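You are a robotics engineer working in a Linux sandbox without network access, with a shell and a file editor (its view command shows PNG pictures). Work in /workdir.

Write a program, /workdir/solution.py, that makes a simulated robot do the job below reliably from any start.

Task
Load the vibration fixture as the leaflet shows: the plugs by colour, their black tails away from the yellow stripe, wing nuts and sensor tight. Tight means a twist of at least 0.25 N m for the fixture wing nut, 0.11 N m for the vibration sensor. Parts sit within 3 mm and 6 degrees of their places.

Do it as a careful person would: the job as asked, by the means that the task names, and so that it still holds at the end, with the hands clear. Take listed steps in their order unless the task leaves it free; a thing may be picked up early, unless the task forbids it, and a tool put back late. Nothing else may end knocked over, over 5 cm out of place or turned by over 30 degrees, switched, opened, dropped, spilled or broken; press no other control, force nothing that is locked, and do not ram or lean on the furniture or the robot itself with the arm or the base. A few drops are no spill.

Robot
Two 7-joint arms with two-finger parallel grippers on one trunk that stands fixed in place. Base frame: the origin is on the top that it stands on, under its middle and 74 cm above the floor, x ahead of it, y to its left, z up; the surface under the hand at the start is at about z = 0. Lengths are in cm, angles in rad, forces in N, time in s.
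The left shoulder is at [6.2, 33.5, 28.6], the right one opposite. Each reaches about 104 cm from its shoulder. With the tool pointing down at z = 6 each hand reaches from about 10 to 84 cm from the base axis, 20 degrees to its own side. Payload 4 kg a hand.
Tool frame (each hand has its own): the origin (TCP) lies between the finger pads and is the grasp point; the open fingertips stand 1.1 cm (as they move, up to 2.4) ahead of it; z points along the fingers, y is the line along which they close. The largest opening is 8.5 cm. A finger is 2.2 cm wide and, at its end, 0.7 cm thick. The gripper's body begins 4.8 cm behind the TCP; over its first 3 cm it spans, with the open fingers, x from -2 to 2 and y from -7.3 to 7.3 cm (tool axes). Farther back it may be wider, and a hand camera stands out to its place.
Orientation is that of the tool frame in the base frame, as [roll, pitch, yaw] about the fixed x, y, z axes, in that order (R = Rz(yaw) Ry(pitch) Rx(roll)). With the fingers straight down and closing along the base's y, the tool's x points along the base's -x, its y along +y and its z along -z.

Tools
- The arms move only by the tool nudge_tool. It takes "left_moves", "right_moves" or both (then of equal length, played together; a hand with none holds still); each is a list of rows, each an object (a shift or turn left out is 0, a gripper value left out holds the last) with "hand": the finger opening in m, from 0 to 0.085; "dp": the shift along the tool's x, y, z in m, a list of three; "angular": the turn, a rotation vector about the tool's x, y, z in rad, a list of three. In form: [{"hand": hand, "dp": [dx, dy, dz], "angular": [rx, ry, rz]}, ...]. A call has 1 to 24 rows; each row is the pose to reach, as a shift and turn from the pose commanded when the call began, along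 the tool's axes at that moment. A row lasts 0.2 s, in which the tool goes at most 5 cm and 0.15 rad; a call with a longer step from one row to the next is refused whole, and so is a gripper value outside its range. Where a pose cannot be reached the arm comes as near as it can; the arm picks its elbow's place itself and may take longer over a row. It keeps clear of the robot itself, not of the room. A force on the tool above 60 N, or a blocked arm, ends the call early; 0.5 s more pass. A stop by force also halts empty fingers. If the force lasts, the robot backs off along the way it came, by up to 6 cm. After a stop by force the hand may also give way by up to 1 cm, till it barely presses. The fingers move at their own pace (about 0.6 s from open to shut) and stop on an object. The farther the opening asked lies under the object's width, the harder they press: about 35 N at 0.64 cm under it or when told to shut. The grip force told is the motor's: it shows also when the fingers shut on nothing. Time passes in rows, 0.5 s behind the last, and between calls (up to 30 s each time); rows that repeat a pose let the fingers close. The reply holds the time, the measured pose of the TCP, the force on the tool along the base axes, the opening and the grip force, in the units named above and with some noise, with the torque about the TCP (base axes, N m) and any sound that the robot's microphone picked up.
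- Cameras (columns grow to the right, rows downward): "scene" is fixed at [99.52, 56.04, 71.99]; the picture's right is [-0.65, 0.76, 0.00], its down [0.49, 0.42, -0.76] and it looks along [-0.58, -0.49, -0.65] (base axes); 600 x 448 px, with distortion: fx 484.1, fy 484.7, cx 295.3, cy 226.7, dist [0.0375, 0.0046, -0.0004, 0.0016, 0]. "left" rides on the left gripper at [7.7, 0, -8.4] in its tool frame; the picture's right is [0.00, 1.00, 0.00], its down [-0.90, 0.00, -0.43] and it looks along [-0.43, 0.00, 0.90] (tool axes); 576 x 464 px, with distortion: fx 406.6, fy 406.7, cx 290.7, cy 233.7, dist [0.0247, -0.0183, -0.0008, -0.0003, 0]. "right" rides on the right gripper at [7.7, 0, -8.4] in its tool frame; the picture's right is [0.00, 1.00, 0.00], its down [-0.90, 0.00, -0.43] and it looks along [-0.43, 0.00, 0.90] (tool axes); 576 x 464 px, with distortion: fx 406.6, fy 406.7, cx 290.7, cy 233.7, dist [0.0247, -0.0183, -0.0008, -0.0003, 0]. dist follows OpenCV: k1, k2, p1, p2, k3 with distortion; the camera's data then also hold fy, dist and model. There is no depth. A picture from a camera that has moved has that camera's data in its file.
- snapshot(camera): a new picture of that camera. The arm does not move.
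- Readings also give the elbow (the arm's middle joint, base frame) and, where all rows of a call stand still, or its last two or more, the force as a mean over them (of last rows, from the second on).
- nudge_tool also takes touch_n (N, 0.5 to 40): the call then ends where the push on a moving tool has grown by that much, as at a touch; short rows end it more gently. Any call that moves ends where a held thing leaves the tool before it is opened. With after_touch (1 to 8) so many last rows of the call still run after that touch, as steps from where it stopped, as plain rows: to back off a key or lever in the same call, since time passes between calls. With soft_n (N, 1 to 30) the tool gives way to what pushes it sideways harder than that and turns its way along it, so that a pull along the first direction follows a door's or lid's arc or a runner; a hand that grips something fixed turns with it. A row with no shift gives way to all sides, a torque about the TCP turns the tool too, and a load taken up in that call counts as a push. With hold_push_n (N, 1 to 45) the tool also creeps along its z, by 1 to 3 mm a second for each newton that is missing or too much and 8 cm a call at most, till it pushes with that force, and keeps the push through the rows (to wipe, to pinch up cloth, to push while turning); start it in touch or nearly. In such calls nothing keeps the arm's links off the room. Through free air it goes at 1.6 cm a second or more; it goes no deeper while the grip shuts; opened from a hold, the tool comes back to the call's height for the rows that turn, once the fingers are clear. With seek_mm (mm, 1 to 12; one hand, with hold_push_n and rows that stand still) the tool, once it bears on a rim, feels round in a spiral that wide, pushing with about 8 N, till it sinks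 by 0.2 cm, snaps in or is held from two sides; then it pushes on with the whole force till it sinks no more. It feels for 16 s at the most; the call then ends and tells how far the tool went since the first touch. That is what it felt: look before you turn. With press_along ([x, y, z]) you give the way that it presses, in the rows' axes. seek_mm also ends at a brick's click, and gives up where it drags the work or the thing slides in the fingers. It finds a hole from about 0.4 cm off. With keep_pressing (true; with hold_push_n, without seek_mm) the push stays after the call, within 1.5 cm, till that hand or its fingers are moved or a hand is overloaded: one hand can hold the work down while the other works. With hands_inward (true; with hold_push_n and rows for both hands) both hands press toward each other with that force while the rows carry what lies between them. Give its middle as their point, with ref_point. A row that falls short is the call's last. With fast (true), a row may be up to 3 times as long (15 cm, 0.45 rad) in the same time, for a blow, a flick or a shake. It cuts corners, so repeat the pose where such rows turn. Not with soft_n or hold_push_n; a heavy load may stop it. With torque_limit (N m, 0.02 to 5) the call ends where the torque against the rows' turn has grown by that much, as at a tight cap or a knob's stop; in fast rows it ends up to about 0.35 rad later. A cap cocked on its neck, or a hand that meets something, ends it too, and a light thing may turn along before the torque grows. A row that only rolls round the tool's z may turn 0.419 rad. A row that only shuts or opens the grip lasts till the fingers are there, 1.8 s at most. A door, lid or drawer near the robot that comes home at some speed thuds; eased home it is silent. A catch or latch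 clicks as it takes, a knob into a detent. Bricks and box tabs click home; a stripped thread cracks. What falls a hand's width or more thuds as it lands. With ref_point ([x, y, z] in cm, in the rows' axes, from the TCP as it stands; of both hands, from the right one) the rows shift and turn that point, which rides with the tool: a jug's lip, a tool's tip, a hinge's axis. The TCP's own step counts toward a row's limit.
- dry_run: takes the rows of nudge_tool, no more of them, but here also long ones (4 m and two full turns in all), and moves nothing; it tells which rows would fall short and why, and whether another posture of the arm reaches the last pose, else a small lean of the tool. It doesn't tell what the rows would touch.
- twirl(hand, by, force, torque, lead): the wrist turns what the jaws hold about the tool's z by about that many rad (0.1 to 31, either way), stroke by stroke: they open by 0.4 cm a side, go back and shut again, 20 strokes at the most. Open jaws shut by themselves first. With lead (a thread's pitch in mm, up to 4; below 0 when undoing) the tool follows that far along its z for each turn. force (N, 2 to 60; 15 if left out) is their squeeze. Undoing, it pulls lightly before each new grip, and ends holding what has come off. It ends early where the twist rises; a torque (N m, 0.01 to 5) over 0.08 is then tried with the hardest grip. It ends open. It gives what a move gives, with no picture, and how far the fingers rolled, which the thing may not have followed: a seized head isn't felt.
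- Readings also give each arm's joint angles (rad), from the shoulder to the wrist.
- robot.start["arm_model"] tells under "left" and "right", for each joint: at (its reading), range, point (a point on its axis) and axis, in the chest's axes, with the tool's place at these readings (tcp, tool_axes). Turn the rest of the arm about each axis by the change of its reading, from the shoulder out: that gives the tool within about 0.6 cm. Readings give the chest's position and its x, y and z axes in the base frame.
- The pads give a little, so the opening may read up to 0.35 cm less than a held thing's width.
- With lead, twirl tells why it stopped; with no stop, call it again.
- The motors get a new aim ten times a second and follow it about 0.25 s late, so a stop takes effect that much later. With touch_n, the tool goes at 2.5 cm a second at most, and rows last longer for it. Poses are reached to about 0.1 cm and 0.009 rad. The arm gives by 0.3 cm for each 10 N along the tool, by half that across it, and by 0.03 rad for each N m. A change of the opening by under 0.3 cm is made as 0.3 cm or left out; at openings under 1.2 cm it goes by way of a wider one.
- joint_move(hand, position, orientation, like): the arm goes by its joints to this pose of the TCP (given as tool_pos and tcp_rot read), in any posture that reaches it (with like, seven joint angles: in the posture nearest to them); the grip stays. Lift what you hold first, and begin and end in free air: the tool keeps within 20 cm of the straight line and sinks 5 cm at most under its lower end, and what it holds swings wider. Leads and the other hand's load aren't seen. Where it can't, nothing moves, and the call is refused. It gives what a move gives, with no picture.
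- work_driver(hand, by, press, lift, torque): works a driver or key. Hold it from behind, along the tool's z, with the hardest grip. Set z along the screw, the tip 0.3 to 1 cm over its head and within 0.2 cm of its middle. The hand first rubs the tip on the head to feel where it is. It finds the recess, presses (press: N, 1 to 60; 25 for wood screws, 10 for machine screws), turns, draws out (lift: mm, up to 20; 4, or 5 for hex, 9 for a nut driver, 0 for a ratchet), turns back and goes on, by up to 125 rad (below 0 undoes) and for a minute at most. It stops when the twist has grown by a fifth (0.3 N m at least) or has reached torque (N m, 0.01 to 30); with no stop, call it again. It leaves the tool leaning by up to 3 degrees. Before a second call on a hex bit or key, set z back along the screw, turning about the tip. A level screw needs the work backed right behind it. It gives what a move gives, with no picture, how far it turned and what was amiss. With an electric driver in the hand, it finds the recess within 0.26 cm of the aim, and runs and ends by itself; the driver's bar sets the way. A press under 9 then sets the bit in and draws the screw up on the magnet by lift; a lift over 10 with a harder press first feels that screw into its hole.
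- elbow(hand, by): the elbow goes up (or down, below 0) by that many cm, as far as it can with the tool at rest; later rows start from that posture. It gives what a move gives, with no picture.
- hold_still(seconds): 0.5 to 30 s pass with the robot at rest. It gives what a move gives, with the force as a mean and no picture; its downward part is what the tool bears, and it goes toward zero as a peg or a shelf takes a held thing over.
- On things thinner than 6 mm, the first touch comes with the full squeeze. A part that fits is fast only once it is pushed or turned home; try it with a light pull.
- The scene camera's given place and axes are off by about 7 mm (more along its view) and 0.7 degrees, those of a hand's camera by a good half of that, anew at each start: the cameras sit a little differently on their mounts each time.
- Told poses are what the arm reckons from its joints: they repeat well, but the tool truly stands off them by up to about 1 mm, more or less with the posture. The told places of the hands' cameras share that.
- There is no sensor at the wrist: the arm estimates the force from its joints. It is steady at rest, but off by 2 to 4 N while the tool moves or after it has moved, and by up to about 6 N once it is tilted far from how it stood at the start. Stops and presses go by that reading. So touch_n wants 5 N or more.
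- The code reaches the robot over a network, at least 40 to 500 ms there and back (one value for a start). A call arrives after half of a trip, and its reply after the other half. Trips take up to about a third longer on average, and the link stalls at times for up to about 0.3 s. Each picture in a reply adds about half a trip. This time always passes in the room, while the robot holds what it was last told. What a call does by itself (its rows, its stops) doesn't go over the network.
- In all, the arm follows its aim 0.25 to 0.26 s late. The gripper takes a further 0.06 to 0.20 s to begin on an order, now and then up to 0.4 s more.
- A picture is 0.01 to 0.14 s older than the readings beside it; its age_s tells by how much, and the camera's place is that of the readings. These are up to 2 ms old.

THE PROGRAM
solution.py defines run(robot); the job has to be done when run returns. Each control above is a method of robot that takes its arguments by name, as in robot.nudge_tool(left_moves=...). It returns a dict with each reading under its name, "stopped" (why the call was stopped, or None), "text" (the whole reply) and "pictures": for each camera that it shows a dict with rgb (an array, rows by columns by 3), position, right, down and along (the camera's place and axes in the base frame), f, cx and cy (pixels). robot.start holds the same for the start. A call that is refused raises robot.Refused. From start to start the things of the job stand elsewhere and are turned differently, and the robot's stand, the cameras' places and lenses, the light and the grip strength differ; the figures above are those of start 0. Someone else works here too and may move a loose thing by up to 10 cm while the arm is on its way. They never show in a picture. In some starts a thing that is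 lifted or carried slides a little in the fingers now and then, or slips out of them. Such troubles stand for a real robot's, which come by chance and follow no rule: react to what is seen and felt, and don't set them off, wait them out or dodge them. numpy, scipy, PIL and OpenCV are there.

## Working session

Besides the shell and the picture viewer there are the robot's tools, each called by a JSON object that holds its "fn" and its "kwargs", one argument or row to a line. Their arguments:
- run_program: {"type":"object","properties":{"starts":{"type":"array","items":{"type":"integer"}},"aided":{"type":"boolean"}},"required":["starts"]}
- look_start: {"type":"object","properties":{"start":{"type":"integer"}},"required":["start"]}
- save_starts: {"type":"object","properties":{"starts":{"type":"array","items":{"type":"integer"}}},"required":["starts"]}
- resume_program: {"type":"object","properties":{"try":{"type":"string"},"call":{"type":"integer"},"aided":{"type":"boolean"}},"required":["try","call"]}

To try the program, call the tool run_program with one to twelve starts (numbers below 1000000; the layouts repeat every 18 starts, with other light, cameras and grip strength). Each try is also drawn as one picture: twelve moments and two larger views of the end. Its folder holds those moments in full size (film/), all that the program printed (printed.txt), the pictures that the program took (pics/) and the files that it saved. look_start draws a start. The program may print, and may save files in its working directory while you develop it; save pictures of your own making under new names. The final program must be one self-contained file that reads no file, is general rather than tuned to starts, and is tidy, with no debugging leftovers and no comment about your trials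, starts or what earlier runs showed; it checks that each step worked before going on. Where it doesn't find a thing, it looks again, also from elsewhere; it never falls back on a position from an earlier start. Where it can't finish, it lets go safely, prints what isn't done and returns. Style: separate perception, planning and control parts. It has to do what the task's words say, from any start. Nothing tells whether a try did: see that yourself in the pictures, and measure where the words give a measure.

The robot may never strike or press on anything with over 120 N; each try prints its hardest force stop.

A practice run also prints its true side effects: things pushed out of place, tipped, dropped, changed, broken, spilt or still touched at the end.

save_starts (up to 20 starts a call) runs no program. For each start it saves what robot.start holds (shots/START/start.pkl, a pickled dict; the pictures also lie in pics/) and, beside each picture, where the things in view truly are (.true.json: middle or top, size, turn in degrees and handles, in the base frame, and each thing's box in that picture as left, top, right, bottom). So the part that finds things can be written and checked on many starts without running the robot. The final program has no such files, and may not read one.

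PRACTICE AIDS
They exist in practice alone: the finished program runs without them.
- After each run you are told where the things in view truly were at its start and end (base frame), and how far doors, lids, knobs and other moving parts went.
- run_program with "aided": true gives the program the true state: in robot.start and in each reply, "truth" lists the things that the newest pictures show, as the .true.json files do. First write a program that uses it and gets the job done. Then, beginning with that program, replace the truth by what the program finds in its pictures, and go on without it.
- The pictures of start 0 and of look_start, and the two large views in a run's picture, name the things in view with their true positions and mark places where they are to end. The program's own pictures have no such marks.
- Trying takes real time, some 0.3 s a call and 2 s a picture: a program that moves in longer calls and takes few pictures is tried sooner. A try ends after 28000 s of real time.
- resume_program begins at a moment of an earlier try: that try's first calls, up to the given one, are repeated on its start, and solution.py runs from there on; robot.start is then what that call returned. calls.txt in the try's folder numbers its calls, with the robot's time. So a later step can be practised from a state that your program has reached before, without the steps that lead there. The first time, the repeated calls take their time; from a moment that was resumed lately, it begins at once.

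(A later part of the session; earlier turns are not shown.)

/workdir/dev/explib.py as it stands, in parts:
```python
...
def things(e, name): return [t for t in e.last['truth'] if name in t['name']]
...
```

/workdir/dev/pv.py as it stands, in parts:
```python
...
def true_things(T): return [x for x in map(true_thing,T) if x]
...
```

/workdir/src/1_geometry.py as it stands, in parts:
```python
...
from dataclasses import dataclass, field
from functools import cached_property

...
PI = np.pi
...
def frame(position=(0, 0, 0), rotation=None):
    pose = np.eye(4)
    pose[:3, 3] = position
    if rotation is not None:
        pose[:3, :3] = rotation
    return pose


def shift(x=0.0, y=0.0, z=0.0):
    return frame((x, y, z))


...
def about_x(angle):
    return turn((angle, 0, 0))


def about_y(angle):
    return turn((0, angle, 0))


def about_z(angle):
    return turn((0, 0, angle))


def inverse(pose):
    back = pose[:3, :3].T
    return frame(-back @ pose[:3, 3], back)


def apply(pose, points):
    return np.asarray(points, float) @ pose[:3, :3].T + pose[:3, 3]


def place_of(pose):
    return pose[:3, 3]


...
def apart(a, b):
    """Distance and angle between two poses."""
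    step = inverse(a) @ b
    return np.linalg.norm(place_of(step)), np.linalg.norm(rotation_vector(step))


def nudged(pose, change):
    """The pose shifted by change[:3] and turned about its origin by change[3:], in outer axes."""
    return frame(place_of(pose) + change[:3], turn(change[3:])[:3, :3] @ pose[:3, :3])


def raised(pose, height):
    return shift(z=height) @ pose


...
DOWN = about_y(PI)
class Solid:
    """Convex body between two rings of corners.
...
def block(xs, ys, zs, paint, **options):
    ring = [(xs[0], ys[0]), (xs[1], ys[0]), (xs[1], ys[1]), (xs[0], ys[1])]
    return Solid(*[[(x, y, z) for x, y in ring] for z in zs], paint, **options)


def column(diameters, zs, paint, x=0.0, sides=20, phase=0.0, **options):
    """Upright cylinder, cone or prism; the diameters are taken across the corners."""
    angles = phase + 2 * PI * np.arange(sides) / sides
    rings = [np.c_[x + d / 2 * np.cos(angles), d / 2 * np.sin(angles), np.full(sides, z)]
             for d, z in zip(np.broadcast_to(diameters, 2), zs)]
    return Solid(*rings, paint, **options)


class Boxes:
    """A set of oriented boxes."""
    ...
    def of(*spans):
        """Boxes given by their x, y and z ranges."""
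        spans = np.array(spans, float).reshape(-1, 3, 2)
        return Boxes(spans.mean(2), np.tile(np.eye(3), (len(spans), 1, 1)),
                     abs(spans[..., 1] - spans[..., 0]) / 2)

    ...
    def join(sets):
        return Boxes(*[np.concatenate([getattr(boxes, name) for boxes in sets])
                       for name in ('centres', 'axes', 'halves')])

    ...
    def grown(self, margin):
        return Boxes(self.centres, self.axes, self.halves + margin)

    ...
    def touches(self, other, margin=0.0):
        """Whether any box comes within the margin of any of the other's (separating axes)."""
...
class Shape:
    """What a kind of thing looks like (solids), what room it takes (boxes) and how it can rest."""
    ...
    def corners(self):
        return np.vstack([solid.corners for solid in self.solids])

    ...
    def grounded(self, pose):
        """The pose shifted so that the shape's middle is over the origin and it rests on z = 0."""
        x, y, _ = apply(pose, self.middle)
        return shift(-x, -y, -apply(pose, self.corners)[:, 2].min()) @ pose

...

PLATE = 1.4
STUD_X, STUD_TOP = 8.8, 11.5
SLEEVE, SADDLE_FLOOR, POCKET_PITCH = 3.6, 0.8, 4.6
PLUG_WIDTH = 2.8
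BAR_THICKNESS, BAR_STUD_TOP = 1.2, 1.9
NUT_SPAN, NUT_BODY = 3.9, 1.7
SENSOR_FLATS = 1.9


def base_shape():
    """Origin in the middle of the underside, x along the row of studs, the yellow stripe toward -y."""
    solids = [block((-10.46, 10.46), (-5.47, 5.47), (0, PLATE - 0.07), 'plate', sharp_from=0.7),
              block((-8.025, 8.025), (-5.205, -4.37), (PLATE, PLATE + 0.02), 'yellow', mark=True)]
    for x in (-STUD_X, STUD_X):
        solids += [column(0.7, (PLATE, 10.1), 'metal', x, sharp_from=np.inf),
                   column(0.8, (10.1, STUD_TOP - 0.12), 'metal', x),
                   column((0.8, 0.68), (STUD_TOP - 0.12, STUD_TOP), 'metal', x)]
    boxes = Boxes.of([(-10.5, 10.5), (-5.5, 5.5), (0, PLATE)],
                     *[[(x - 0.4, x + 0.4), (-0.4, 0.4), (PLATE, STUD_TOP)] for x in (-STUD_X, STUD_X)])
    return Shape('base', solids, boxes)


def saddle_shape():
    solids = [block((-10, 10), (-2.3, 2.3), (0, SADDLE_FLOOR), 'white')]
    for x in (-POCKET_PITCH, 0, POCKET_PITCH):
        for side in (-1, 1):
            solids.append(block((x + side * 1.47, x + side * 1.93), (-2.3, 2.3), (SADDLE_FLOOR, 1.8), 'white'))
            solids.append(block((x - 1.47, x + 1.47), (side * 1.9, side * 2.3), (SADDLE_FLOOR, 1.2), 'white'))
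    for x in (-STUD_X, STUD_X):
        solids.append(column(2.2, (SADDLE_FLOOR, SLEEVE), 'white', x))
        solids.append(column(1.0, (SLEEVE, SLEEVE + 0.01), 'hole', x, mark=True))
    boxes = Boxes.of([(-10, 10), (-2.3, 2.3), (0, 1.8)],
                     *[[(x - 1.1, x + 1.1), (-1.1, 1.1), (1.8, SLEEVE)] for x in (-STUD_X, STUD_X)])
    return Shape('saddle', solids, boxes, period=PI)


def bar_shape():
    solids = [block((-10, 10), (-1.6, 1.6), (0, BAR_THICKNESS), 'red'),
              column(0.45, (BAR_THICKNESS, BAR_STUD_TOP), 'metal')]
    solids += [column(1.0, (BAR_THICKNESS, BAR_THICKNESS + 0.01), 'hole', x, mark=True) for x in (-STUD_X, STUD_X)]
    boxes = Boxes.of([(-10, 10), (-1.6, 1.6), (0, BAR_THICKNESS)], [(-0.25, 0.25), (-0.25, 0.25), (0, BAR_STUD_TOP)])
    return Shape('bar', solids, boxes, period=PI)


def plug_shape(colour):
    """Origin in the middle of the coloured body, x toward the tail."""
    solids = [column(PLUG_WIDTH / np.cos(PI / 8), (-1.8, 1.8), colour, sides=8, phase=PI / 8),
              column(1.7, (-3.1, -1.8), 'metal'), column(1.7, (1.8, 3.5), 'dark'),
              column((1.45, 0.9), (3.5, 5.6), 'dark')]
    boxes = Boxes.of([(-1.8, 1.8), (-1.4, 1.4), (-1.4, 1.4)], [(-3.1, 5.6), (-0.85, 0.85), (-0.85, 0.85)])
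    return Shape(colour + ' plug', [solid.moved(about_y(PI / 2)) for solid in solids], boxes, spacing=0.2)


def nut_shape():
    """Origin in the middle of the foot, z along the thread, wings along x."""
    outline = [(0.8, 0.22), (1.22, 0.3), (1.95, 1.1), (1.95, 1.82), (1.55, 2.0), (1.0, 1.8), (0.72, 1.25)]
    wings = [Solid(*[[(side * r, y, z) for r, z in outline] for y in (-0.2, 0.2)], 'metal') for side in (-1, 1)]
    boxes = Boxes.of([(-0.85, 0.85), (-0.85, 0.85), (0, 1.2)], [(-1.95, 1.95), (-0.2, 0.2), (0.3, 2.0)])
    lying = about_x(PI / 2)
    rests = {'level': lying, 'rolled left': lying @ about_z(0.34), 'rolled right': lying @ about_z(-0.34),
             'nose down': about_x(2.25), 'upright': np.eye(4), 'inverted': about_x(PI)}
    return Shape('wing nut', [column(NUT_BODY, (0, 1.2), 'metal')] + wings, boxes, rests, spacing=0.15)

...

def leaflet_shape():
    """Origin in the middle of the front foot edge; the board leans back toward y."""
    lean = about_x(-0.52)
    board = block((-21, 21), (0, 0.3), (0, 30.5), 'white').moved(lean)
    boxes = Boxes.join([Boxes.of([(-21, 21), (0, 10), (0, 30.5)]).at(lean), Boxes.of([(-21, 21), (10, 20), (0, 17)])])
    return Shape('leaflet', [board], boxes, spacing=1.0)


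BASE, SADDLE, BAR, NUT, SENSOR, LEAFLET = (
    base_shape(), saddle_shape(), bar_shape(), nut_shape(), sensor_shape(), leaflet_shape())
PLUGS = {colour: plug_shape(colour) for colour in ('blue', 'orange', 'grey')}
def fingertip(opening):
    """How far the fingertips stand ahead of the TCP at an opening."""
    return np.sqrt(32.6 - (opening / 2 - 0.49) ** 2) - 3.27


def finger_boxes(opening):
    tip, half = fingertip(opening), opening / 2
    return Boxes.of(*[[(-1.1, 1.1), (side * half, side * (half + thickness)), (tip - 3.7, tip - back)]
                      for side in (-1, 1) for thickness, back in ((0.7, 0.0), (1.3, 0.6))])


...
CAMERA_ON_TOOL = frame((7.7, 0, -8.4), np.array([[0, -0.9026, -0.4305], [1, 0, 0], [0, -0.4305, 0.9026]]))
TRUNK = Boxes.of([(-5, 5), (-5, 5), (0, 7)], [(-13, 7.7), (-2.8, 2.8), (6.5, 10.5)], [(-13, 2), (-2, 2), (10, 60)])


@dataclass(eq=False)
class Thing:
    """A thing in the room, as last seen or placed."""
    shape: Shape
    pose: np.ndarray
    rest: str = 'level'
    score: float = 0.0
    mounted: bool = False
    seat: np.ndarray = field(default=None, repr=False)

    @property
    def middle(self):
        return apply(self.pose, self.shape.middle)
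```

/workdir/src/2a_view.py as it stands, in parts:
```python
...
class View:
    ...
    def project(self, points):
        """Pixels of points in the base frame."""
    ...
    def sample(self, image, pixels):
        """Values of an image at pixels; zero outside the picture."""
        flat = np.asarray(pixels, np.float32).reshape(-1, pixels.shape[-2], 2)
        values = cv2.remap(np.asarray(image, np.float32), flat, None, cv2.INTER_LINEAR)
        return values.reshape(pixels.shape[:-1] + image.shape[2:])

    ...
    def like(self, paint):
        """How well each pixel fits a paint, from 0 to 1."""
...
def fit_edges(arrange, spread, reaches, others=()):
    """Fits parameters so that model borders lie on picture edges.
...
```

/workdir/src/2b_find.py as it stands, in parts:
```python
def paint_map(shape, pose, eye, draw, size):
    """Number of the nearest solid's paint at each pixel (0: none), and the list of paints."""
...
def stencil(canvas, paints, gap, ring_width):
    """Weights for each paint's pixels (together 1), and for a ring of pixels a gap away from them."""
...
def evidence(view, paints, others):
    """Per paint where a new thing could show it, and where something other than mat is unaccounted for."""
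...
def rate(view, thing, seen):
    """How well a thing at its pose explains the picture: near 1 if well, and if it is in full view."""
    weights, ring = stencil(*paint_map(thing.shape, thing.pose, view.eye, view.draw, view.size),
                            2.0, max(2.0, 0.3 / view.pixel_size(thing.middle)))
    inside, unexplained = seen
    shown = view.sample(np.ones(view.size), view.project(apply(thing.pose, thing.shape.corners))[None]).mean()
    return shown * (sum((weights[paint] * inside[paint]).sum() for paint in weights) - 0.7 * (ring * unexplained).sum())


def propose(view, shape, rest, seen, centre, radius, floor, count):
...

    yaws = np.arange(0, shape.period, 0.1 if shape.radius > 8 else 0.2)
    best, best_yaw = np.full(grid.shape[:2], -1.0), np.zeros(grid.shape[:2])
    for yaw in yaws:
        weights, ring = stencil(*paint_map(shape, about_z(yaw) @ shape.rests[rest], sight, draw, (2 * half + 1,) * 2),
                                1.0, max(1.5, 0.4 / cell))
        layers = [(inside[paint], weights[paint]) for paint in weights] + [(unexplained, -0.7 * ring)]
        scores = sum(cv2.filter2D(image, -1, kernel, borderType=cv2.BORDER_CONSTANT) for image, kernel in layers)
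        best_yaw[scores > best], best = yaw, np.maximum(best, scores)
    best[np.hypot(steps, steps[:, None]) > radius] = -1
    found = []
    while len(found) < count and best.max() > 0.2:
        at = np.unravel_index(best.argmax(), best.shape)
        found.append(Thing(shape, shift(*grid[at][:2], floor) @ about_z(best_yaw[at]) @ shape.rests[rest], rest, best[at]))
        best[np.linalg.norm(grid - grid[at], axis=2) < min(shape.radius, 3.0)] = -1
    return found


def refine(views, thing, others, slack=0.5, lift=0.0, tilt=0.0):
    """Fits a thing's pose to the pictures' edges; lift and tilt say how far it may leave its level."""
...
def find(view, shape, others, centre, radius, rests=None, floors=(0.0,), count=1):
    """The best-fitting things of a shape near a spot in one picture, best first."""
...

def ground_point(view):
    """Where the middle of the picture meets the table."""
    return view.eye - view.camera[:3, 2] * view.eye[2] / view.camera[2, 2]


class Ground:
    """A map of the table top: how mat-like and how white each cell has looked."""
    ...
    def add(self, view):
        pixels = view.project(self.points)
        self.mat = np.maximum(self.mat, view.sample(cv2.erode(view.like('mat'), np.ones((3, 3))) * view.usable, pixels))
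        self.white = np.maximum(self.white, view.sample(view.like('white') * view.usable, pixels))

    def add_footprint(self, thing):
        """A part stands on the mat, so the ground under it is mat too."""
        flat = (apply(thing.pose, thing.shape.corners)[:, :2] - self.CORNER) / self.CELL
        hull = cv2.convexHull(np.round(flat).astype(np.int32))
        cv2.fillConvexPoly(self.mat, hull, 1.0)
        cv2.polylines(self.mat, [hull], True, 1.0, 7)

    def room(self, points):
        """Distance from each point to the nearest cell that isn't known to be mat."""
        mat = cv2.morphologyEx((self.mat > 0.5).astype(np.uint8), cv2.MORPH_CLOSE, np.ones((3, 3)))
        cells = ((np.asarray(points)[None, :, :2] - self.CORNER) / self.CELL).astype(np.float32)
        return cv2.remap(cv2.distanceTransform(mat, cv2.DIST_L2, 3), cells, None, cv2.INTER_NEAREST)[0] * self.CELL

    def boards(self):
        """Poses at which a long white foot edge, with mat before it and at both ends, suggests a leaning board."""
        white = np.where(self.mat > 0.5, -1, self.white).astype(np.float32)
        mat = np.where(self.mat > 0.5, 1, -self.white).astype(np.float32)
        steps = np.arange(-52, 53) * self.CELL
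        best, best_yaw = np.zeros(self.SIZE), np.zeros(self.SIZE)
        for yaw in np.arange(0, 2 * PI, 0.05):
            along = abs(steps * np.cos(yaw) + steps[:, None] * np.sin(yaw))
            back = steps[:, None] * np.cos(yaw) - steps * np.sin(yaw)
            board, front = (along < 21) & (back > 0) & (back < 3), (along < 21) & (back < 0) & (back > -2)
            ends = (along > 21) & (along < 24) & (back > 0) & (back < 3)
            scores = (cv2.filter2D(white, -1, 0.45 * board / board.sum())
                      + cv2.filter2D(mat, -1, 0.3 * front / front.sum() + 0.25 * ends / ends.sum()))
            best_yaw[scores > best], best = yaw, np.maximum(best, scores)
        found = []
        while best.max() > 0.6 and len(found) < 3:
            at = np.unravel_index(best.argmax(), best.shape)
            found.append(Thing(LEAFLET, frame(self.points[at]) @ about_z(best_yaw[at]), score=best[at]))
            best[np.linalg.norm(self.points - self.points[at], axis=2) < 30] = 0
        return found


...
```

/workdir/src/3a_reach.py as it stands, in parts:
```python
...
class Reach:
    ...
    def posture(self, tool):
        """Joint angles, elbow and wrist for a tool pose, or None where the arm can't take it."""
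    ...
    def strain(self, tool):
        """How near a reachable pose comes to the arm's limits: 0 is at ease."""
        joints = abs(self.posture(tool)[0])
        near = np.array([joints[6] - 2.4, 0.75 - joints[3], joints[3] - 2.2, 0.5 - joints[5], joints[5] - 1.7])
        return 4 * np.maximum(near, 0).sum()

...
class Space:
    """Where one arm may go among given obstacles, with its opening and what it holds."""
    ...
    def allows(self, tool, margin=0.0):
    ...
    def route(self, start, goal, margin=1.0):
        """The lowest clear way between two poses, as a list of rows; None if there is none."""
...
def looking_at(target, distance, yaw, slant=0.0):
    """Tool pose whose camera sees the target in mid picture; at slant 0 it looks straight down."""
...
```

```bash
cd /workdir; python - <<'E'
p='src/1_geometry.py'; s=open(p).read()
a=s.index('PLATE = 1.4'); b=s.index('def base_shape')
s=s[:a]+'''PLATE = 1.4
STUD_X, STUD_TOP = 8.8, 11.5
SADDLE_WIDTH, SADDLE_FLOOR, SLEEVE, POCKET_PITCH = 4.57, 0.8, 3.6, 4.6
BAR_WIDTH, BAR_THICKNESS, BAR_STUD_TOP = 3.15, 1.22, 1.9
PLUG_WIDTH, PLUG_TAIL = 2.78, 1.79
NUT_SPAN, NUT_BODY = 3.9, 1.69
SENSOR_FLATS, SENSOR_BODY = 1.9, 1.745


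'''+s[b:]
a=s.index('def saddle_shape'); b=s.index('def leaflet_shape')
s=s[:a]+'''def saddle_shape():
    half = SADDLE_WIDTH / 2
    solids = [block((-9.98, 9.98), (-half, half), (0, SADDLE_FLOOR), 'white')]
    for x, side in itertools.product((-POCKET_PITCH, 0, POCKET_PITCH), (-1, 1)):
        solids.append(block((x + side * 1.45, x + side * 1.93), (-half, half), (SADDLE_FLOOR, 1.83), 'white'))
        solids.append(block((x - 1.45, x + 1.45), (side * 1.9, side * half), (SADDLE_FLOOR, 1.13), 'white'))
    for x in (-STUD_X, STUD_X):
        solids.append(column(2.2, (SADDLE_FLOOR, SLEEVE - 0.05), 'white', x))
        solids.append(column(1.18, (SLEEVE - 0.05, SLEEVE - 0.04), 'hole', x, mark=True))
    boxes = Boxes.of([(-10, 10), (-half, half), (0, 1.8)],
                     *[[(x - 1.1, x + 1.1), (-1.1, 1.1), (1.8, SLEEVE)] for x in (-STUD_X, STUD_X)])
    return Shape('saddle', solids, boxes, period=PI)


def bar_shape():
    half = BAR_WIDTH / 2
    solids = [block((-9.97, 9.97), (-half, half), (0, BAR_THICKNESS), 'red'),
              column(0.47, (BAR_THICKNESS, BAR_STUD_TOP), 'metal')]
    solids += [column(0.95, (BAR_THICKNESS, BAR_THICKNESS + 0.01), 'hole', x, mark=True) for x in (-STUD_X, STUD_X)]
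    boxes = Boxes.of([(-10, 10), (-half, half), (0, BAR_THICKNESS)], [(-0.25, 0.25), (-0.25, 0.25), (0, BAR_STUD_TOP)])
    return Shape('clamp bar', solids, boxes, period=PI)


def plug_shape(colour):
    """Origin in the middle of the coloured body, x toward the tail."""
    solids = [column(PLUG_WIDTH / np.cos(PI / 8), (-1.78, 1.78), colour, sides=8, phase=PI / 8),
              column(1.75, (-3.04, -1.78), 'metal'), column(PLUG_TAIL, (1.78, 3.54), 'dark'),
              column((1.49, 0.89), (3.54, 5.6), 'dark')]
    boxes = Boxes.of([(-1.8, 1.8), (-1.4, 1.4), (-1.4, 1.4)], [(-3.1, 5.6), (-0.88, 0.88), (-0.88, 0.88)])
    return Shape(colour + ' plug', [solid.moved(about_y(PI / 2)) for solid in solids], boxes, spacing=0.2)


def tipped(angle):
    """Turns an upright part so that its top tips toward x and its own x lies along y."""
    return about_y(angle) @ about_z(PI / 2)


def nut_shape():
    """Origin in the middle of the foot, z along the thread, wings along x."""
    profile = [(0.8, 0.22), (1.23, 0.3), (1.95, 1.1), (1.95, 1.81), (1.57, 2.02), (1.04, 1.79), (0.76, 1.23)]
    wings = [Solid(*[[(side * r, y, z) for r, z in profile] for y in (-0.18, 0.18)], 'metal') for side in (-1, 1)]
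    boxes = Boxes.of([(-0.85, 0.85), (-0.85, 0.85), (0, 1.2)], [(-1.95, 1.95), (-0.2, 0.2), (0.3, 2.0)])
    rests = {'level': tipped(PI / 2), 'rolled left': about_x(0.34) @ tipped(PI / 2),
             'rolled right': about_x(-0.34) @ tipped(PI / 2), 'nose down': tipped(2.25),
             'upright': np.eye(4), 'inverted': tipped(PI)}
    return Shape('wing nut', [column(NUT_BODY, (0, 1.2), 'metal')] + wings, boxes, rests, spacing=0.15)


def sensor_shape():
    """Origin in the middle of the foot, z along the thread, two flats facing y."""
    solids = [column(SENSOR_FLATS / np.cos(PI / 6), (0, 0.9), 'brass', sides=6),
              column(SENSOR_BODY, (0.9, 2.57), 'brass'), column(0.35, (2.57, 3.13), 'metal', sides=12)]
    boxes = Boxes.of([(-1.1, 1.1), (-0.95, 0.95), (0, 2.6)], [(-0.2, 0.2), (-0.2, 0.2), (2.6, 3.15)])
    return Shape('sensor', solids, boxes, {'level': tipped(1.615), 'upright': np.eye(4)}, spacing=0.15)


'''+s[b:]
s=s.replace('''TRUNK = Boxes.of([(-5, 5), (-5, 5), (0, 7)], [(-13, 7.7), (-2.8, 2.8), (6.5, 10.5)], [(-13, 2), (-2, 2), (10, 60)])
''','''TRUNK = Boxes.of([(-5, 5), (-5, 5), (0, 7)], [(-13, 7.7), (-2.8, 2.8), (6.5, 10.5)], [(-13, 2), (-2, 2), (10, 60)],
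                 *[[(1.2, 11.2), (y - 5, y + 5), (0, 34)] for y in (-33.5, 33.5)])
''')
a=s.index('@dataclass(eq=False)\nclass Thing')
s=s[:a]+'''@dataclass(eq=False)
class Thing:
    """A thing in the room, as last seen or placed."""
    shape: Shape
    pose: np.ndarray
    rest: str = 'level'
    score: float = 0.0
    mounted: bool = False
    failed_grips: list = field(default_factory=list)

    @property
    def middle(self):
        return apply(self.pose, self.shape.middle)

    @property
    def floor(self):
        """The frame on the surface right under the thing's middle."""
        return self.pose @ inverse(self.shape.rests[self.rest])

    @property
    def boxes(self):
        return self.shape.boxes.at(self.pose)


'''
s=s.replace('from functools import cached_property','from functools import cached_property, lru_cache')
open(p,'w').write(s)

p='src/2b_find.py'; s=open(p).read()
s=s.replace('''    def boards(self):
        """Poses at which a long white foot edge, with mat before it and at both ends, suggests a leaning board."""''','''    def board(self, facing):
        """The leaning board that faces a point: a long white foot edge with mat before it and at both ends."""''')
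s=s.replace('''            best_yaw[scores > best], best = yaw, np.maximum(best, scores)
        found = []
        while best.max() > 0.6 and len(found) < 3:
            at = np.unravel_index(best.argmax(), best.shape)
            found.append(Thing(LEAFLET, frame(self.points[at]) @ about_z(best_yaw[at]), score=best[at]))
            best[np.linalg.norm(self.points - self.points[at], axis=2) < 30] = 0
        return found
''','''            scores *= (self.points - facing) @ (-np.sin(yaw), np.cos(yaw), 0) > 0
            best_yaw[scores > best], best = yaw, np.maximum(best, scores)
        at = np.unravel_index(best.argmax(), best.shape)
        return Thing(LEAFLET, frame(self.points[at]) @ about_z(best_yaw[at]), score=best[at])
''')
s=s.replace('''def ground_point(view):
    """Where the middle of the picture meets the table."""
    return view.eye - view.camera[:3, 2] * view.eye[2] / view.camera[2, 2]


''','''def shown(view, thing):
    """The share of a thing's corners that lie in the picture, clear of the fingers."""
    return view.sample(view.usable, view.project(apply(thing.pose, thing.shape.corners))[None]).mean()


def coverage(view, thing):
    """How far the visible part of a thing's outline is filled with the right paints."""
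    canvas, paints = paint_map(thing.shape, thing.pose, view.eye, view.draw, view.size)
    weights, _ = stencil(canvas * view.usable, paints, 0, 0)
    return sum((weights[paint] * view.like(paint)).sum() for paint in weights)


def ground_point(view):
    """Where the middle of the picture meets the table."""
    return view.eye - view.camera[:3, 2] * view.eye[2] / view.camera[2, 2]


''')
s=s.replace('''    shown = view.sample(np.ones(view.size), view.project(apply(thing.pose, thing.shape.corners))[None]).mean()
    return shown * (''','''    in_picture = view.sample(np.ones(view.size), view.project(apply(thing.pose, thing.shape.corners))[None]).mean()
    return in_picture * (''')
open(p,'w').write(s)
E
cat > src/2c_scene.py <<'E'
KIT = {BASE: 1, LEAFLET: 1, SADDLE: 2, BAR: 1, **{shape: 2 for shape in PLUGS.values()}, SENSOR: 1, NUT: 2}
RECOGNISED = 0.5


class Scene:
    """What is known of the table: where the things of the kit are, and where the mat is."""

    def __init__(self):
        self.things, self.ground = [], Ground()

    def all(self, shape):
        return [thing for thing in self.things if thing.shape is shape]

    def besides(self, *left_out):
        return [thing for thing in self.things if thing not in left_out]

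    @property
    def base(self):
        return self.all(BASE)[0]

    @property
    def stack(self):
        return [self.base] + [thing for thing in self.things if thing.mounted]

    def missing(self):
        return [shape for shape, count in KIT.items() if len(self.all(shape)) < count]

    def take_stock(self, views):
        """Looks in the pictures for what is missing of the kit."""
        for view in views:
            self.ground.add(view)
        for shape in self.missing():
            if shape is LEAFLET:
                found = [self.ground.board(base.middle) for base in self.all(BASE)]
            else:
                rests = [rest for rest in shape.rests if rest in ('level', 'upright')]
                found = [thing for view in views for thing in find(
                    view, shape, self.things, ground_point(view), 0.8 * view.eye[2], rests, count=3)]
            for thing in sorted(found, key=lambda thing: -thing.score):
                if thing.score > RECOGNISED and shape in self.missing() and not self.overlaps(thing):
                    self.things.append(thing)
                    self.ground.add_footprint(thing)

    def overlaps(self, thing):
        return any(thing.boxes.grown(-0.15).touches(other.boxes.grown(-0.15))
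                   for other in self.besides(thing) if thing.shape is not LEAFLET)

    def sharpen(self, views):
        """Fits all things anew to the pictures that show them."""
        for thing in self.things:
            showing = [view for view in views if shown(view, thing) > (0.2 if thing.shape is LEAFLET else 0.9)]
            if showing and thing.shape is not BASE:
                fitted, support = refine(showing, thing, self.besides(thing), 1.2)
                if support > 0.4:
                    thing.pose = fitted.pose

    def recognise(self, views, thing, radius):
        """Finds a loose thing again near where it was; if it isn't there, it counts as missing."""
        others = self.besides(thing)
        found = find(views[0], thing.shape, others, thing.middle, radius, floors=[max(thing.floor[2, 3], 0)])
        if len(views) > 1:
            seen = [evidence(view, {solid.paint for solid in thing.shape.solids}, others) for view in views]
            for number, guess in enumerate(found):
                found[number], support = refine(views, guess, others, 0.2)
                found[number].score = np.mean([rate(view, found[number], signs) for view, signs in zip(views, seen)])
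                found[number].score *= 0.75 + 0.25 * support
        best = max(found, key=lambda guess: guess.score, default=None)
        if best is None or best.score < RECOGNISED:
            self.things.remove(thing)
            return False
        if thing.shape.period < 2 * PI and best.pose[:3, 0] @ thing.pose[:3, 0] < 0:
            best.pose = best.pose @ about_z(PI)
        thing.pose, thing.rest, thing.score = best.pose, best.rest, best.score
        return True

    def fixture(self):
        """The base with all that is mounted on it, as one thing."""
        back = inverse(self.base.pose)
        solids = [solid.moved(back @ part.pose) for part in self.stack[1:] for solid in part.shape.solids]
        return Thing(Shape('fixture', BASE.solids + solids), self.base.pose)

    def track_fixture(self, view, search=False):
        """Corrects the fixture's pose by a picture; tells whether it was seen there."""
        fixture, others = self.fixture(), self.besides(*self.stack)
        if search:
            found = find(view, fixture.shape, others, fixture.middle, 14.0)
            fixture = found[0] if found else fixture
        fitted, support = refine([view], fixture, others, 0.25)
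        if support < 0.4:
            return False
        change = fitted.pose @ inverse(self.base.pose)
        for part in self.stack:
            part.pose = change @ part.pose
        return True

    def track_part(self, view, part, lift=0.0, tilt=0.0):
        """Corrects the pose of a part on the fixture by a picture; tells whether it was seen there."""
        fitted, support = refine([view], part, self.besides(part), 0.25, lift, tilt)
        if support < 0.35 or coverage(view, fitted) < 0.45:
            return False
        part.pose = fitted.pose
        return True

    def track_held(self, view, thing):
        """Corrects the pose of a thing in the fingers, where it may have slid; tells whether it was seen there."""
        pads, others = view.tool @ shift(z=1.5), self.besides(thing)

        def fit(start, spread, reaches):
            def moved(change):
                return Thing(thing.shape, pads @ nudged(start, change) @ inverse(pads) @ thing.pose)

            change, support = fit_edges(lambda change: [(view, moved(change))], spread, reaches, others)
            return support * coverage(view, moved(change)), moved(change).pose

        merit, pose = fit(np.eye(4), (0.15, 0.04, 0.04, 0.003, 0.005, 0.005), (5, 3, 2, 2))
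        slid = max((fit(shift(x, 0, z), (0.6, 0.04, 0.6, 0.003, 0.15, 0.005), (14, 8, 4, 2, 2))
                    for x, z in ((0, 0), (-0.5, 0), (0.5, 0), (0, 0.5))), key=lambda result: result[0])
        if slid[0] > 1.15 * merit + 0.04:
            merit, pose = slid
        thing.pose = pose
        return merit > 0.2


E
cat > src/3b_plan.py <<'E'
HOVER = 8.0
STAND_UP_TILT = {NUT: 0.47, SENSOR: 0.0}


@dataclass(eq=False)
class Grip:
    """A way to hold a resting part. An onward grip suits its next stage: standing it up, or mounting it."""
    name: tuple
    tool: np.ndarray  # in the frame of the floor under the part
    holds: np.ndarray  # the part in the tool frame
    width: float
    opening: float
    cost: float
    onward: bool
    by_tips: bool = False


def make_grip(resting, point, facing, pitch, roll, width, opening, depth, cost, onward):
    """A grip whose fingertips reach a depth beyond a point, but stay off the floor.

    The camera looks in from the side that facing names; a positive pitch raises it.
    """
    tool = frame(point) @ about_z(facing + PI) @ DOWN @ about_y(pitch) @ about_x(roll) @ shift(z=depth - fingertip(width))
    lowest = min(finger_boxes(gap).at(tool).lowest().min() for gap in (width, opening))
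    tool = tool @ shift(z=min(lowest - 0.17, 0) / -tool[2, 2])
    return Grip((point[0], facing, pitch, roll, width), tool, inverse(tool) @ resting, width, opening,
                cost + abs(roll) * 2, onward)


def beam_grips(shape):
    width, resting = (SADDLE_WIDTH if shape is SADDLE else BAR_WIDTH), shape.rests['level']
    offsets = {2.3: 0.0, 0.0: 0.4, -2.3: 0.8, 4.6: 1.0, -4.6: 1.2, 6.3: 1.5, -6.3: 1.5}
    for facing, offset, pitch in itertools.product((0, PI), offsets, (0.17, 0.35, 0.0, 0.52, -0.25, -0.52)):
        yield make_grip(resting, (offset * np.cos(facing), 0, 0.6), facing, pitch, 0, width, width + 1.5, 0.6,
                        offsets[offset] + 2 * abs(pitch - 0.17), abs(offset) < 3 and -0.1 < pitch < 0.4)


def plug_grips(shape):
    resting = shape.rests['level']
    body, _, axis = place_of(resting)
    for facing, lean, roll in itertools.product((PI, 0), (0, 0.25, 0.5, -0.25), (0, 0.3, -0.3)):
        pitch = -lean * np.cos(facing)
        tail = body + 3.55 + 1.4 * max(-lean, 0)
        yield make_grip(resting, (tail, 0, axis), facing, pitch, roll, PLUG_TAIL, 3.0, 0.8,
                        2 * abs(lean) + 0.2 * (facing == 0), abs(lean) < 0.3)
    for facing, pitch in itertools.product((0, PI), (0, 0.25, -0.25, 0.5, -0.5)):
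        yield make_grip(resting, (body, 0, axis), facing, pitch, 0, PLUG_WIDTH, 4.0, 0.8, abs(pitch), False)


def upright_grips(shape):
    width, facings = (NUT_BODY, 2) if shape is NUT else (SENSOR_FLATS, 6)
    for facing, pitch in itertools.product(np.arange(facings) * 2 * PI / facings, (0, 0.35, -0.35)):
        yield make_grip(shape.rests['upright'], (0, 0, 0.6), facing, pitch, 0, width, 3.3, 0.6, abs(pitch), pitch == 0)


def lying_sensor_grips():
    resting = SENSOR.rests['level']
    foot = resting[0, 3]
    for facing, pitch in ((PI, PI / 4), (0, -PI / 4)):
        yield make_grip(resting, (foot + 1.57, 0, 0.93), facing, pitch, 0, SENSOR_BODY, 3.3, 0.05, 0.5 * (pitch < 0), True)
    for facing, pitch, roll in itertools.product((0, PI), (0, 0.3, -0.3), (0, 0.2, -0.2)):
        yield make_grip(resting, (foot + 2.15, 0, 0.93), facing, pitch, roll, SENSOR_BODY, 3.3, 0.8, abs(pitch), False)


def lying_nut_grips(rest):
    """From wing tip to wing tip, the low finger on the low wing; or from foot to wing tops, to move it."""
    likely = {'rolled left': 0.11, 'rolled right': -0.11}.get(rest, 0.0)
    ahead = {'nose down': 0.9, 'inverted': 0.0}.get(rest, 1.0)
    for facing, roll in itertools.product((0, PI), (0.0, 0.11, -0.11)):
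        rolled = shift(z=NUT_BODY / 2) @ about_x(roll) @ shift(z=-NUT_BODY / 2)
        tool = rolled @ shift(ahead, 0, fingertip(NUT_SPAN)) @ about_z(facing + PI) @ DOWN
        tool = raised(tool, -finger_boxes(NUT_SPAN).at(tool).lowest().min())
        holds = inverse(tool) @ rolled @ NUT.rests['level']
        yield Grip((facing, roll), tool, holds, NUT_SPAN, 4.6, 2.5 * (roll != likely), facing == 0, by_tips=True)
    for facing, pitch in itertools.product((PI / 2, -PI / 2), (0, 0.3, -0.3)):
        yield make_grip(NUT.rests[rest], (-0.1, 0, 0.85), facing, pitch, 0, 1.85, 3.4, 0.8, 3 + abs(pitch), False)


@lru_cache(maxsize=None)
def grips(shape, rest):
    if rest == 'upright':
        return list(upright_grips(shape))
    if shape in STAND_UP_TILT:
        return list(lying_nut_grips(rest) if shape is NUT else lying_sensor_grips())
    return list(beam_grips(shape) if shape in (SADDLE, BAR) else plug_grips(shape))


@dataclass(eq=False)
class Transfer:
    """One pick and place: onto the seat, or else onto the mat, where the part is to come to a given rest."""
    thing: Thing
    arm: object
    grip: Grip
    goal: np.ndarray
    cost: float
    rest: str = None

    @property
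    def pick(self):
        return self.thing.floor @ self.grip.tool

    @property
    def hover(self):
        return self.pick @ shift(z=-HOVER)

    @property
    def place(self):
        return self.goal @ inverse(self.grip.holds)


class Planner:
    """Chooses the arm, the grip and, where one grip can't do it all, the spot for putting a part down between."""

    def __init__(self, scene, arms):
        self.scene, self.arms = scene, arms

    def obstacles(self, without=None):
        return Boxes.join([TRUNK] + [thing.boxes.grown(0.8 if thing.shape is LEAFLET else 0.0)
                                     for thing in self.scene.besides(without)])

    def space(self, arm, opening, without=None, holds=None):
        load = None if holds is None else without.shape.boxes.at(holds)
        return Space(arm.reach, self.obstacles(without), opening, load)

    def effort(self, space, tools, margin):
        """What it costs an arm to take these poses one after the other: infinite if it can't."""
        if not all(space.allows(tool, margin) for tool in tools):
            return np.inf
        rolls = [space.reach.posture(tool)[0][6] for tool in tools]
        if abs(np.diff(rolls)).max() > 1.5:
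            return np.inf
        return max(space.reach.strain(tool) for tool in tools) + 0.7 * (not space.allows(tools[0], 0.8))

    def pick_effort(self, space, grip, floor):
        tool = floor @ grip.tool
        return self.effort(space, [tool, tool @ shift(z=-3), tool @ shift(z=-HOVER), raised(tool, 5)], 0.2)

    def place_effort(self, space, grip, goal):
        tool = goal @ inverse(grip.holds)
        return self.effort(space, [tool, raised(tool, 5), tool @ shift(z=-5)], 0.4)

    def mount_effort(self, space, shape, grip, seat):
        tool = seat @ inverse(grip.holds)
        tools = [tool, raised(tool, 3), raised(tool, max(STUD_TOP + 2 - seat[2, 3], 6))]
        if shape in STAND_UP_TILT:
            tools = [tool @ about_z(angle) for angle in np.linspace(PI, 0, 9)] + tools
        return self.effort(space, tools, 0.05)

    def spots(self, thing, resting):
        """Poses of a thing on open mat, the nearest and most open first."""
        points = self.scene.ground.points[::8, ::8].reshape(-1, 3)
        points = points[self.scene.ground.room(points) > 5]
        boxes = self.obstacles(thing)
        outside = abs(np.einsum('nbi,bij->nbj', points[:, None] - boxes.centres, boxes.axes)) - boxes.halves
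        clear = np.linalg.norm(np.maximum(outside, 0), axis=2).min(1)
        ways = np.linalg.norm(points - thing.middle, axis=1) + 0.5 * np.linalg.norm(points - self.scene.base.middle, axis=1)
        for point in points[np.argsort(ways - 5 * np.minimum(clear, 10))[:120]]:
            floors = [frame(point) @ about_z(yaw) for yaw in np.arange(12) * PI / 6]
            yield [floor for floor in floors if self.is_open(thing.shape, floor @ resting, boxes)]

    def is_open(self, shape, pose, obstacles):
        return (self.scene.ground.room(apply(pose, shape.corners[::3])).min() > 2.5
                and not shape.boxes.at(pose).touches(obstacles, 2.0))

    def plan(self, thing, seats):
        """The next transfer that brings a thing nearer to one of its equivalent seats, or None."""
        shape = thing.shape
        spaces = lru_cache(maxsize=None)(lambda arm, opening: self.space(arm, opening, thing))
        picks = []
        for arm, grip in itertools.product(self.arms, grips(shape, thing.rest)):
            cost = self.pick_effort(spaces(arm, grip.opening), grip, thing.floor)
            if cost < np.inf:
                distance, angle = apart(arm.aim, thing.floor @ grip.tool @ shift(z=-HOVER))
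                cost += grip.cost + 2 * thing.failed_grips.count(grip.name) + min(0.1 * distance + angle, 1.0)
                picks.append((arm, grip, cost))
        onward = [pick for pick in picks if pick[1].onward]
        if shape in STAND_UP_TILT and thing.rest != 'upright':
            leaning = shape.grounded(tipped(STAND_UP_TILT[shape]))
            followers = [(arm, grip, 0.0) for arm in self.arms for grip in grips(shape, 'level')
                         if grip.onward and grip.cost < 1]
            direct = self.via_mat(thing, onward, spaces, leaning, 'upright')
        else:
            endings = {(arm, grip): [(self.mount_effort(spaces(arm, max(grip.opening, 4.6 * (shape is NUT))), shape,
                                                        grip, seat), seat) for seat in seats]
                       for arm in self.arms for grip in grips(shape, thing.rest) if grip.onward}
            followers = [(arm, grip, grip.cost + min(cost for cost, _ in ends)) for (arm, grip), ends in endings.items()]
            direct = self.first_passable([Transfer(thing, arm, grip, seat, cost + more)
                                          for arm, grip, cost in onward for more, seat in endings[arm, grip]])
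        if direct and direct.cost < 4.0:
            return direct
        rest = 'upright' if thing.rest == 'upright' else 'level'
        followers = sorted([follower for follower in followers if follower[2] < np.inf], key=lambda follower: follower[2])
        staged = self.via_mat(thing, picks, spaces, shape.rests[rest], rest, followers[:12])
        if staged:
            staged.cost += 3.0
        return min(filter(None, (direct, staged)), key=lambda transfer: transfer.cost, default=None)

    def via_mat(self, thing, picks, spaces, resting, rest, followers=None):
        """The best transfer to a nearby spot on the mat, where one of the followers, if given, can take over."""
        picks = sorted(picks, key=lambda pick: pick[2])[:10]
        options, workable = [], 0
        for rank, floors in enumerate(self.spots(thing, resting) if picks else ()):
            found = []
            for floor in floors:
                later = 0.0 if followers is None else min(
                    (cost + self.pick_effort(spaces(arm, grip.opening), grip, floor) for arm, grip, cost in followers),
                    default=np.inf)
                for arm, grip, cost in picks if later < np.inf else ():
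                    transfer = Transfer(thing, arm, grip, floor @ resting, 0.0, rest)
                    turning = apart(transfer.pick, transfer.place)[1]
                    transfer.cost = (cost + later + 0.03 * rank + 0.1 * turning
                                     + self.place_effort(spaces(arm, grip.opening + 0.6), grip, transfer.goal))
                    if transfer.cost < np.inf and self.over_mat(transfer.place):
                        found.append(transfer)
            options += found
            workable += bool(found)
            if workable >= 4:
                break
        return self.first_passable(options)

    def over_mat(self, tool):
        """Whether a low, slanting hand stays over ground that was seen to be free."""
        along = apply(tool, [(0, 0, -back) for back in (10, 20, 30)])
        return bool(((self.scene.ground.room(along) > 3) | (along[:, 2] > 17)).all())

    def first_passable(self, transfers):
        for transfer in sorted(transfers, key=lambda transfer: transfer.cost)[:12]:
            if transfer.cost < np.inf:
                space = self.space(transfer.arm, transfer.grip.width, transfer.thing, transfer.grip.holds)
                arrival = approach(transfer.thing.shape, transfer.goal, transfer.rest) @ inverse(transfer.grip.holds)
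                if space.route(raised(transfer.pick, 3), arrival):
                    return transfer
        return None

    def viewpoints(self, arm, target, distance, turned=0.0):
        """Tool poses from which the arm's camera sees a point, the easiest first."""
        space = self.space(arm, 8.5)
        inward = np.arctan2(*(arm.reach.shoulder - target)[1::-1])
        options = [(looking_at(target, distance + 8 * slant, inward + turned + yaw, slant), slant + 0.2 * abs(yaw))
                   for slant in (0.0, 0.2, 0.35, 0.5) for yaw in (0, 0.8, -0.8, 1.6, -1.6, 2.4, -2.4)]
        options = [(tool, cost + arm.reach.strain(tool)) for tool, cost in options if space.allows(tool, 2.0)]
        return [tool for tool, _ in sorted(options, key=lambda option: option[1])]


def approach(shape, goal, rest):
    """The pose of a held part from which it is lowered to its goal."""
    if rest is not None:
        return raised(goal, 3.0)
    if shape in (SADDLE, BAR):
        return raised(goal, STUD_TOP + 1.5 - goal[2, 3])
    return raised(goal, 4.0)


E
cat > dev/plan1.py <<'E'
exec(open('/workdir/dev/pv.py').read())
class R: pass
def fake(k):
    r=R(); r.start=pickle.load(open(f'/workdir/shots/{k}/start.pkl','rb')); return r
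import json
def truth_of(k):
    T={}
    for f in glob.glob(f'/workdir/shots/{k}/pics/*.true.json'):
        d=json.load(open(f)); d=d if isinstance(d,list) else d.get('things',d)
        for t in d: T[t['name'],tuple(t['centre'])]=t
    return list(T.values())
if __name__=='__main__':
    print(open(glob.glob('/workdir/shots/0/pics/*.true.json')[0]).read()[:300])
    for k in range(18): print(k,len(true_things(truth_of(k))),end='; ')
E
python dev/plan1.py
```

```text
{"time_s": 0.0, "things": [{"name": "fixture base", "centre": [44.9, 12.6, 5.7], "size": [21.0, 11.0, 11.5], "yaw": 3.0, "tilt": 0, "foot_top_z": [0.0, 11.5], "box": [259, 202, 363, 312]}, {"name": "plug saddle", "centre": [68.0, 8.5, 1.8], "size": [20.0, 4.6, 3.6], "yaw": -174.0, "tilt": 0, "foot_t
0 14; 1 14; 2 14; 3 14; 4 14; 5 14; 6 14; 7 14; 8 14; 9 14; 10 14; 11 14; 12 14; 13 14; 14 14; 15 14; 16 14; 17 14; 
```

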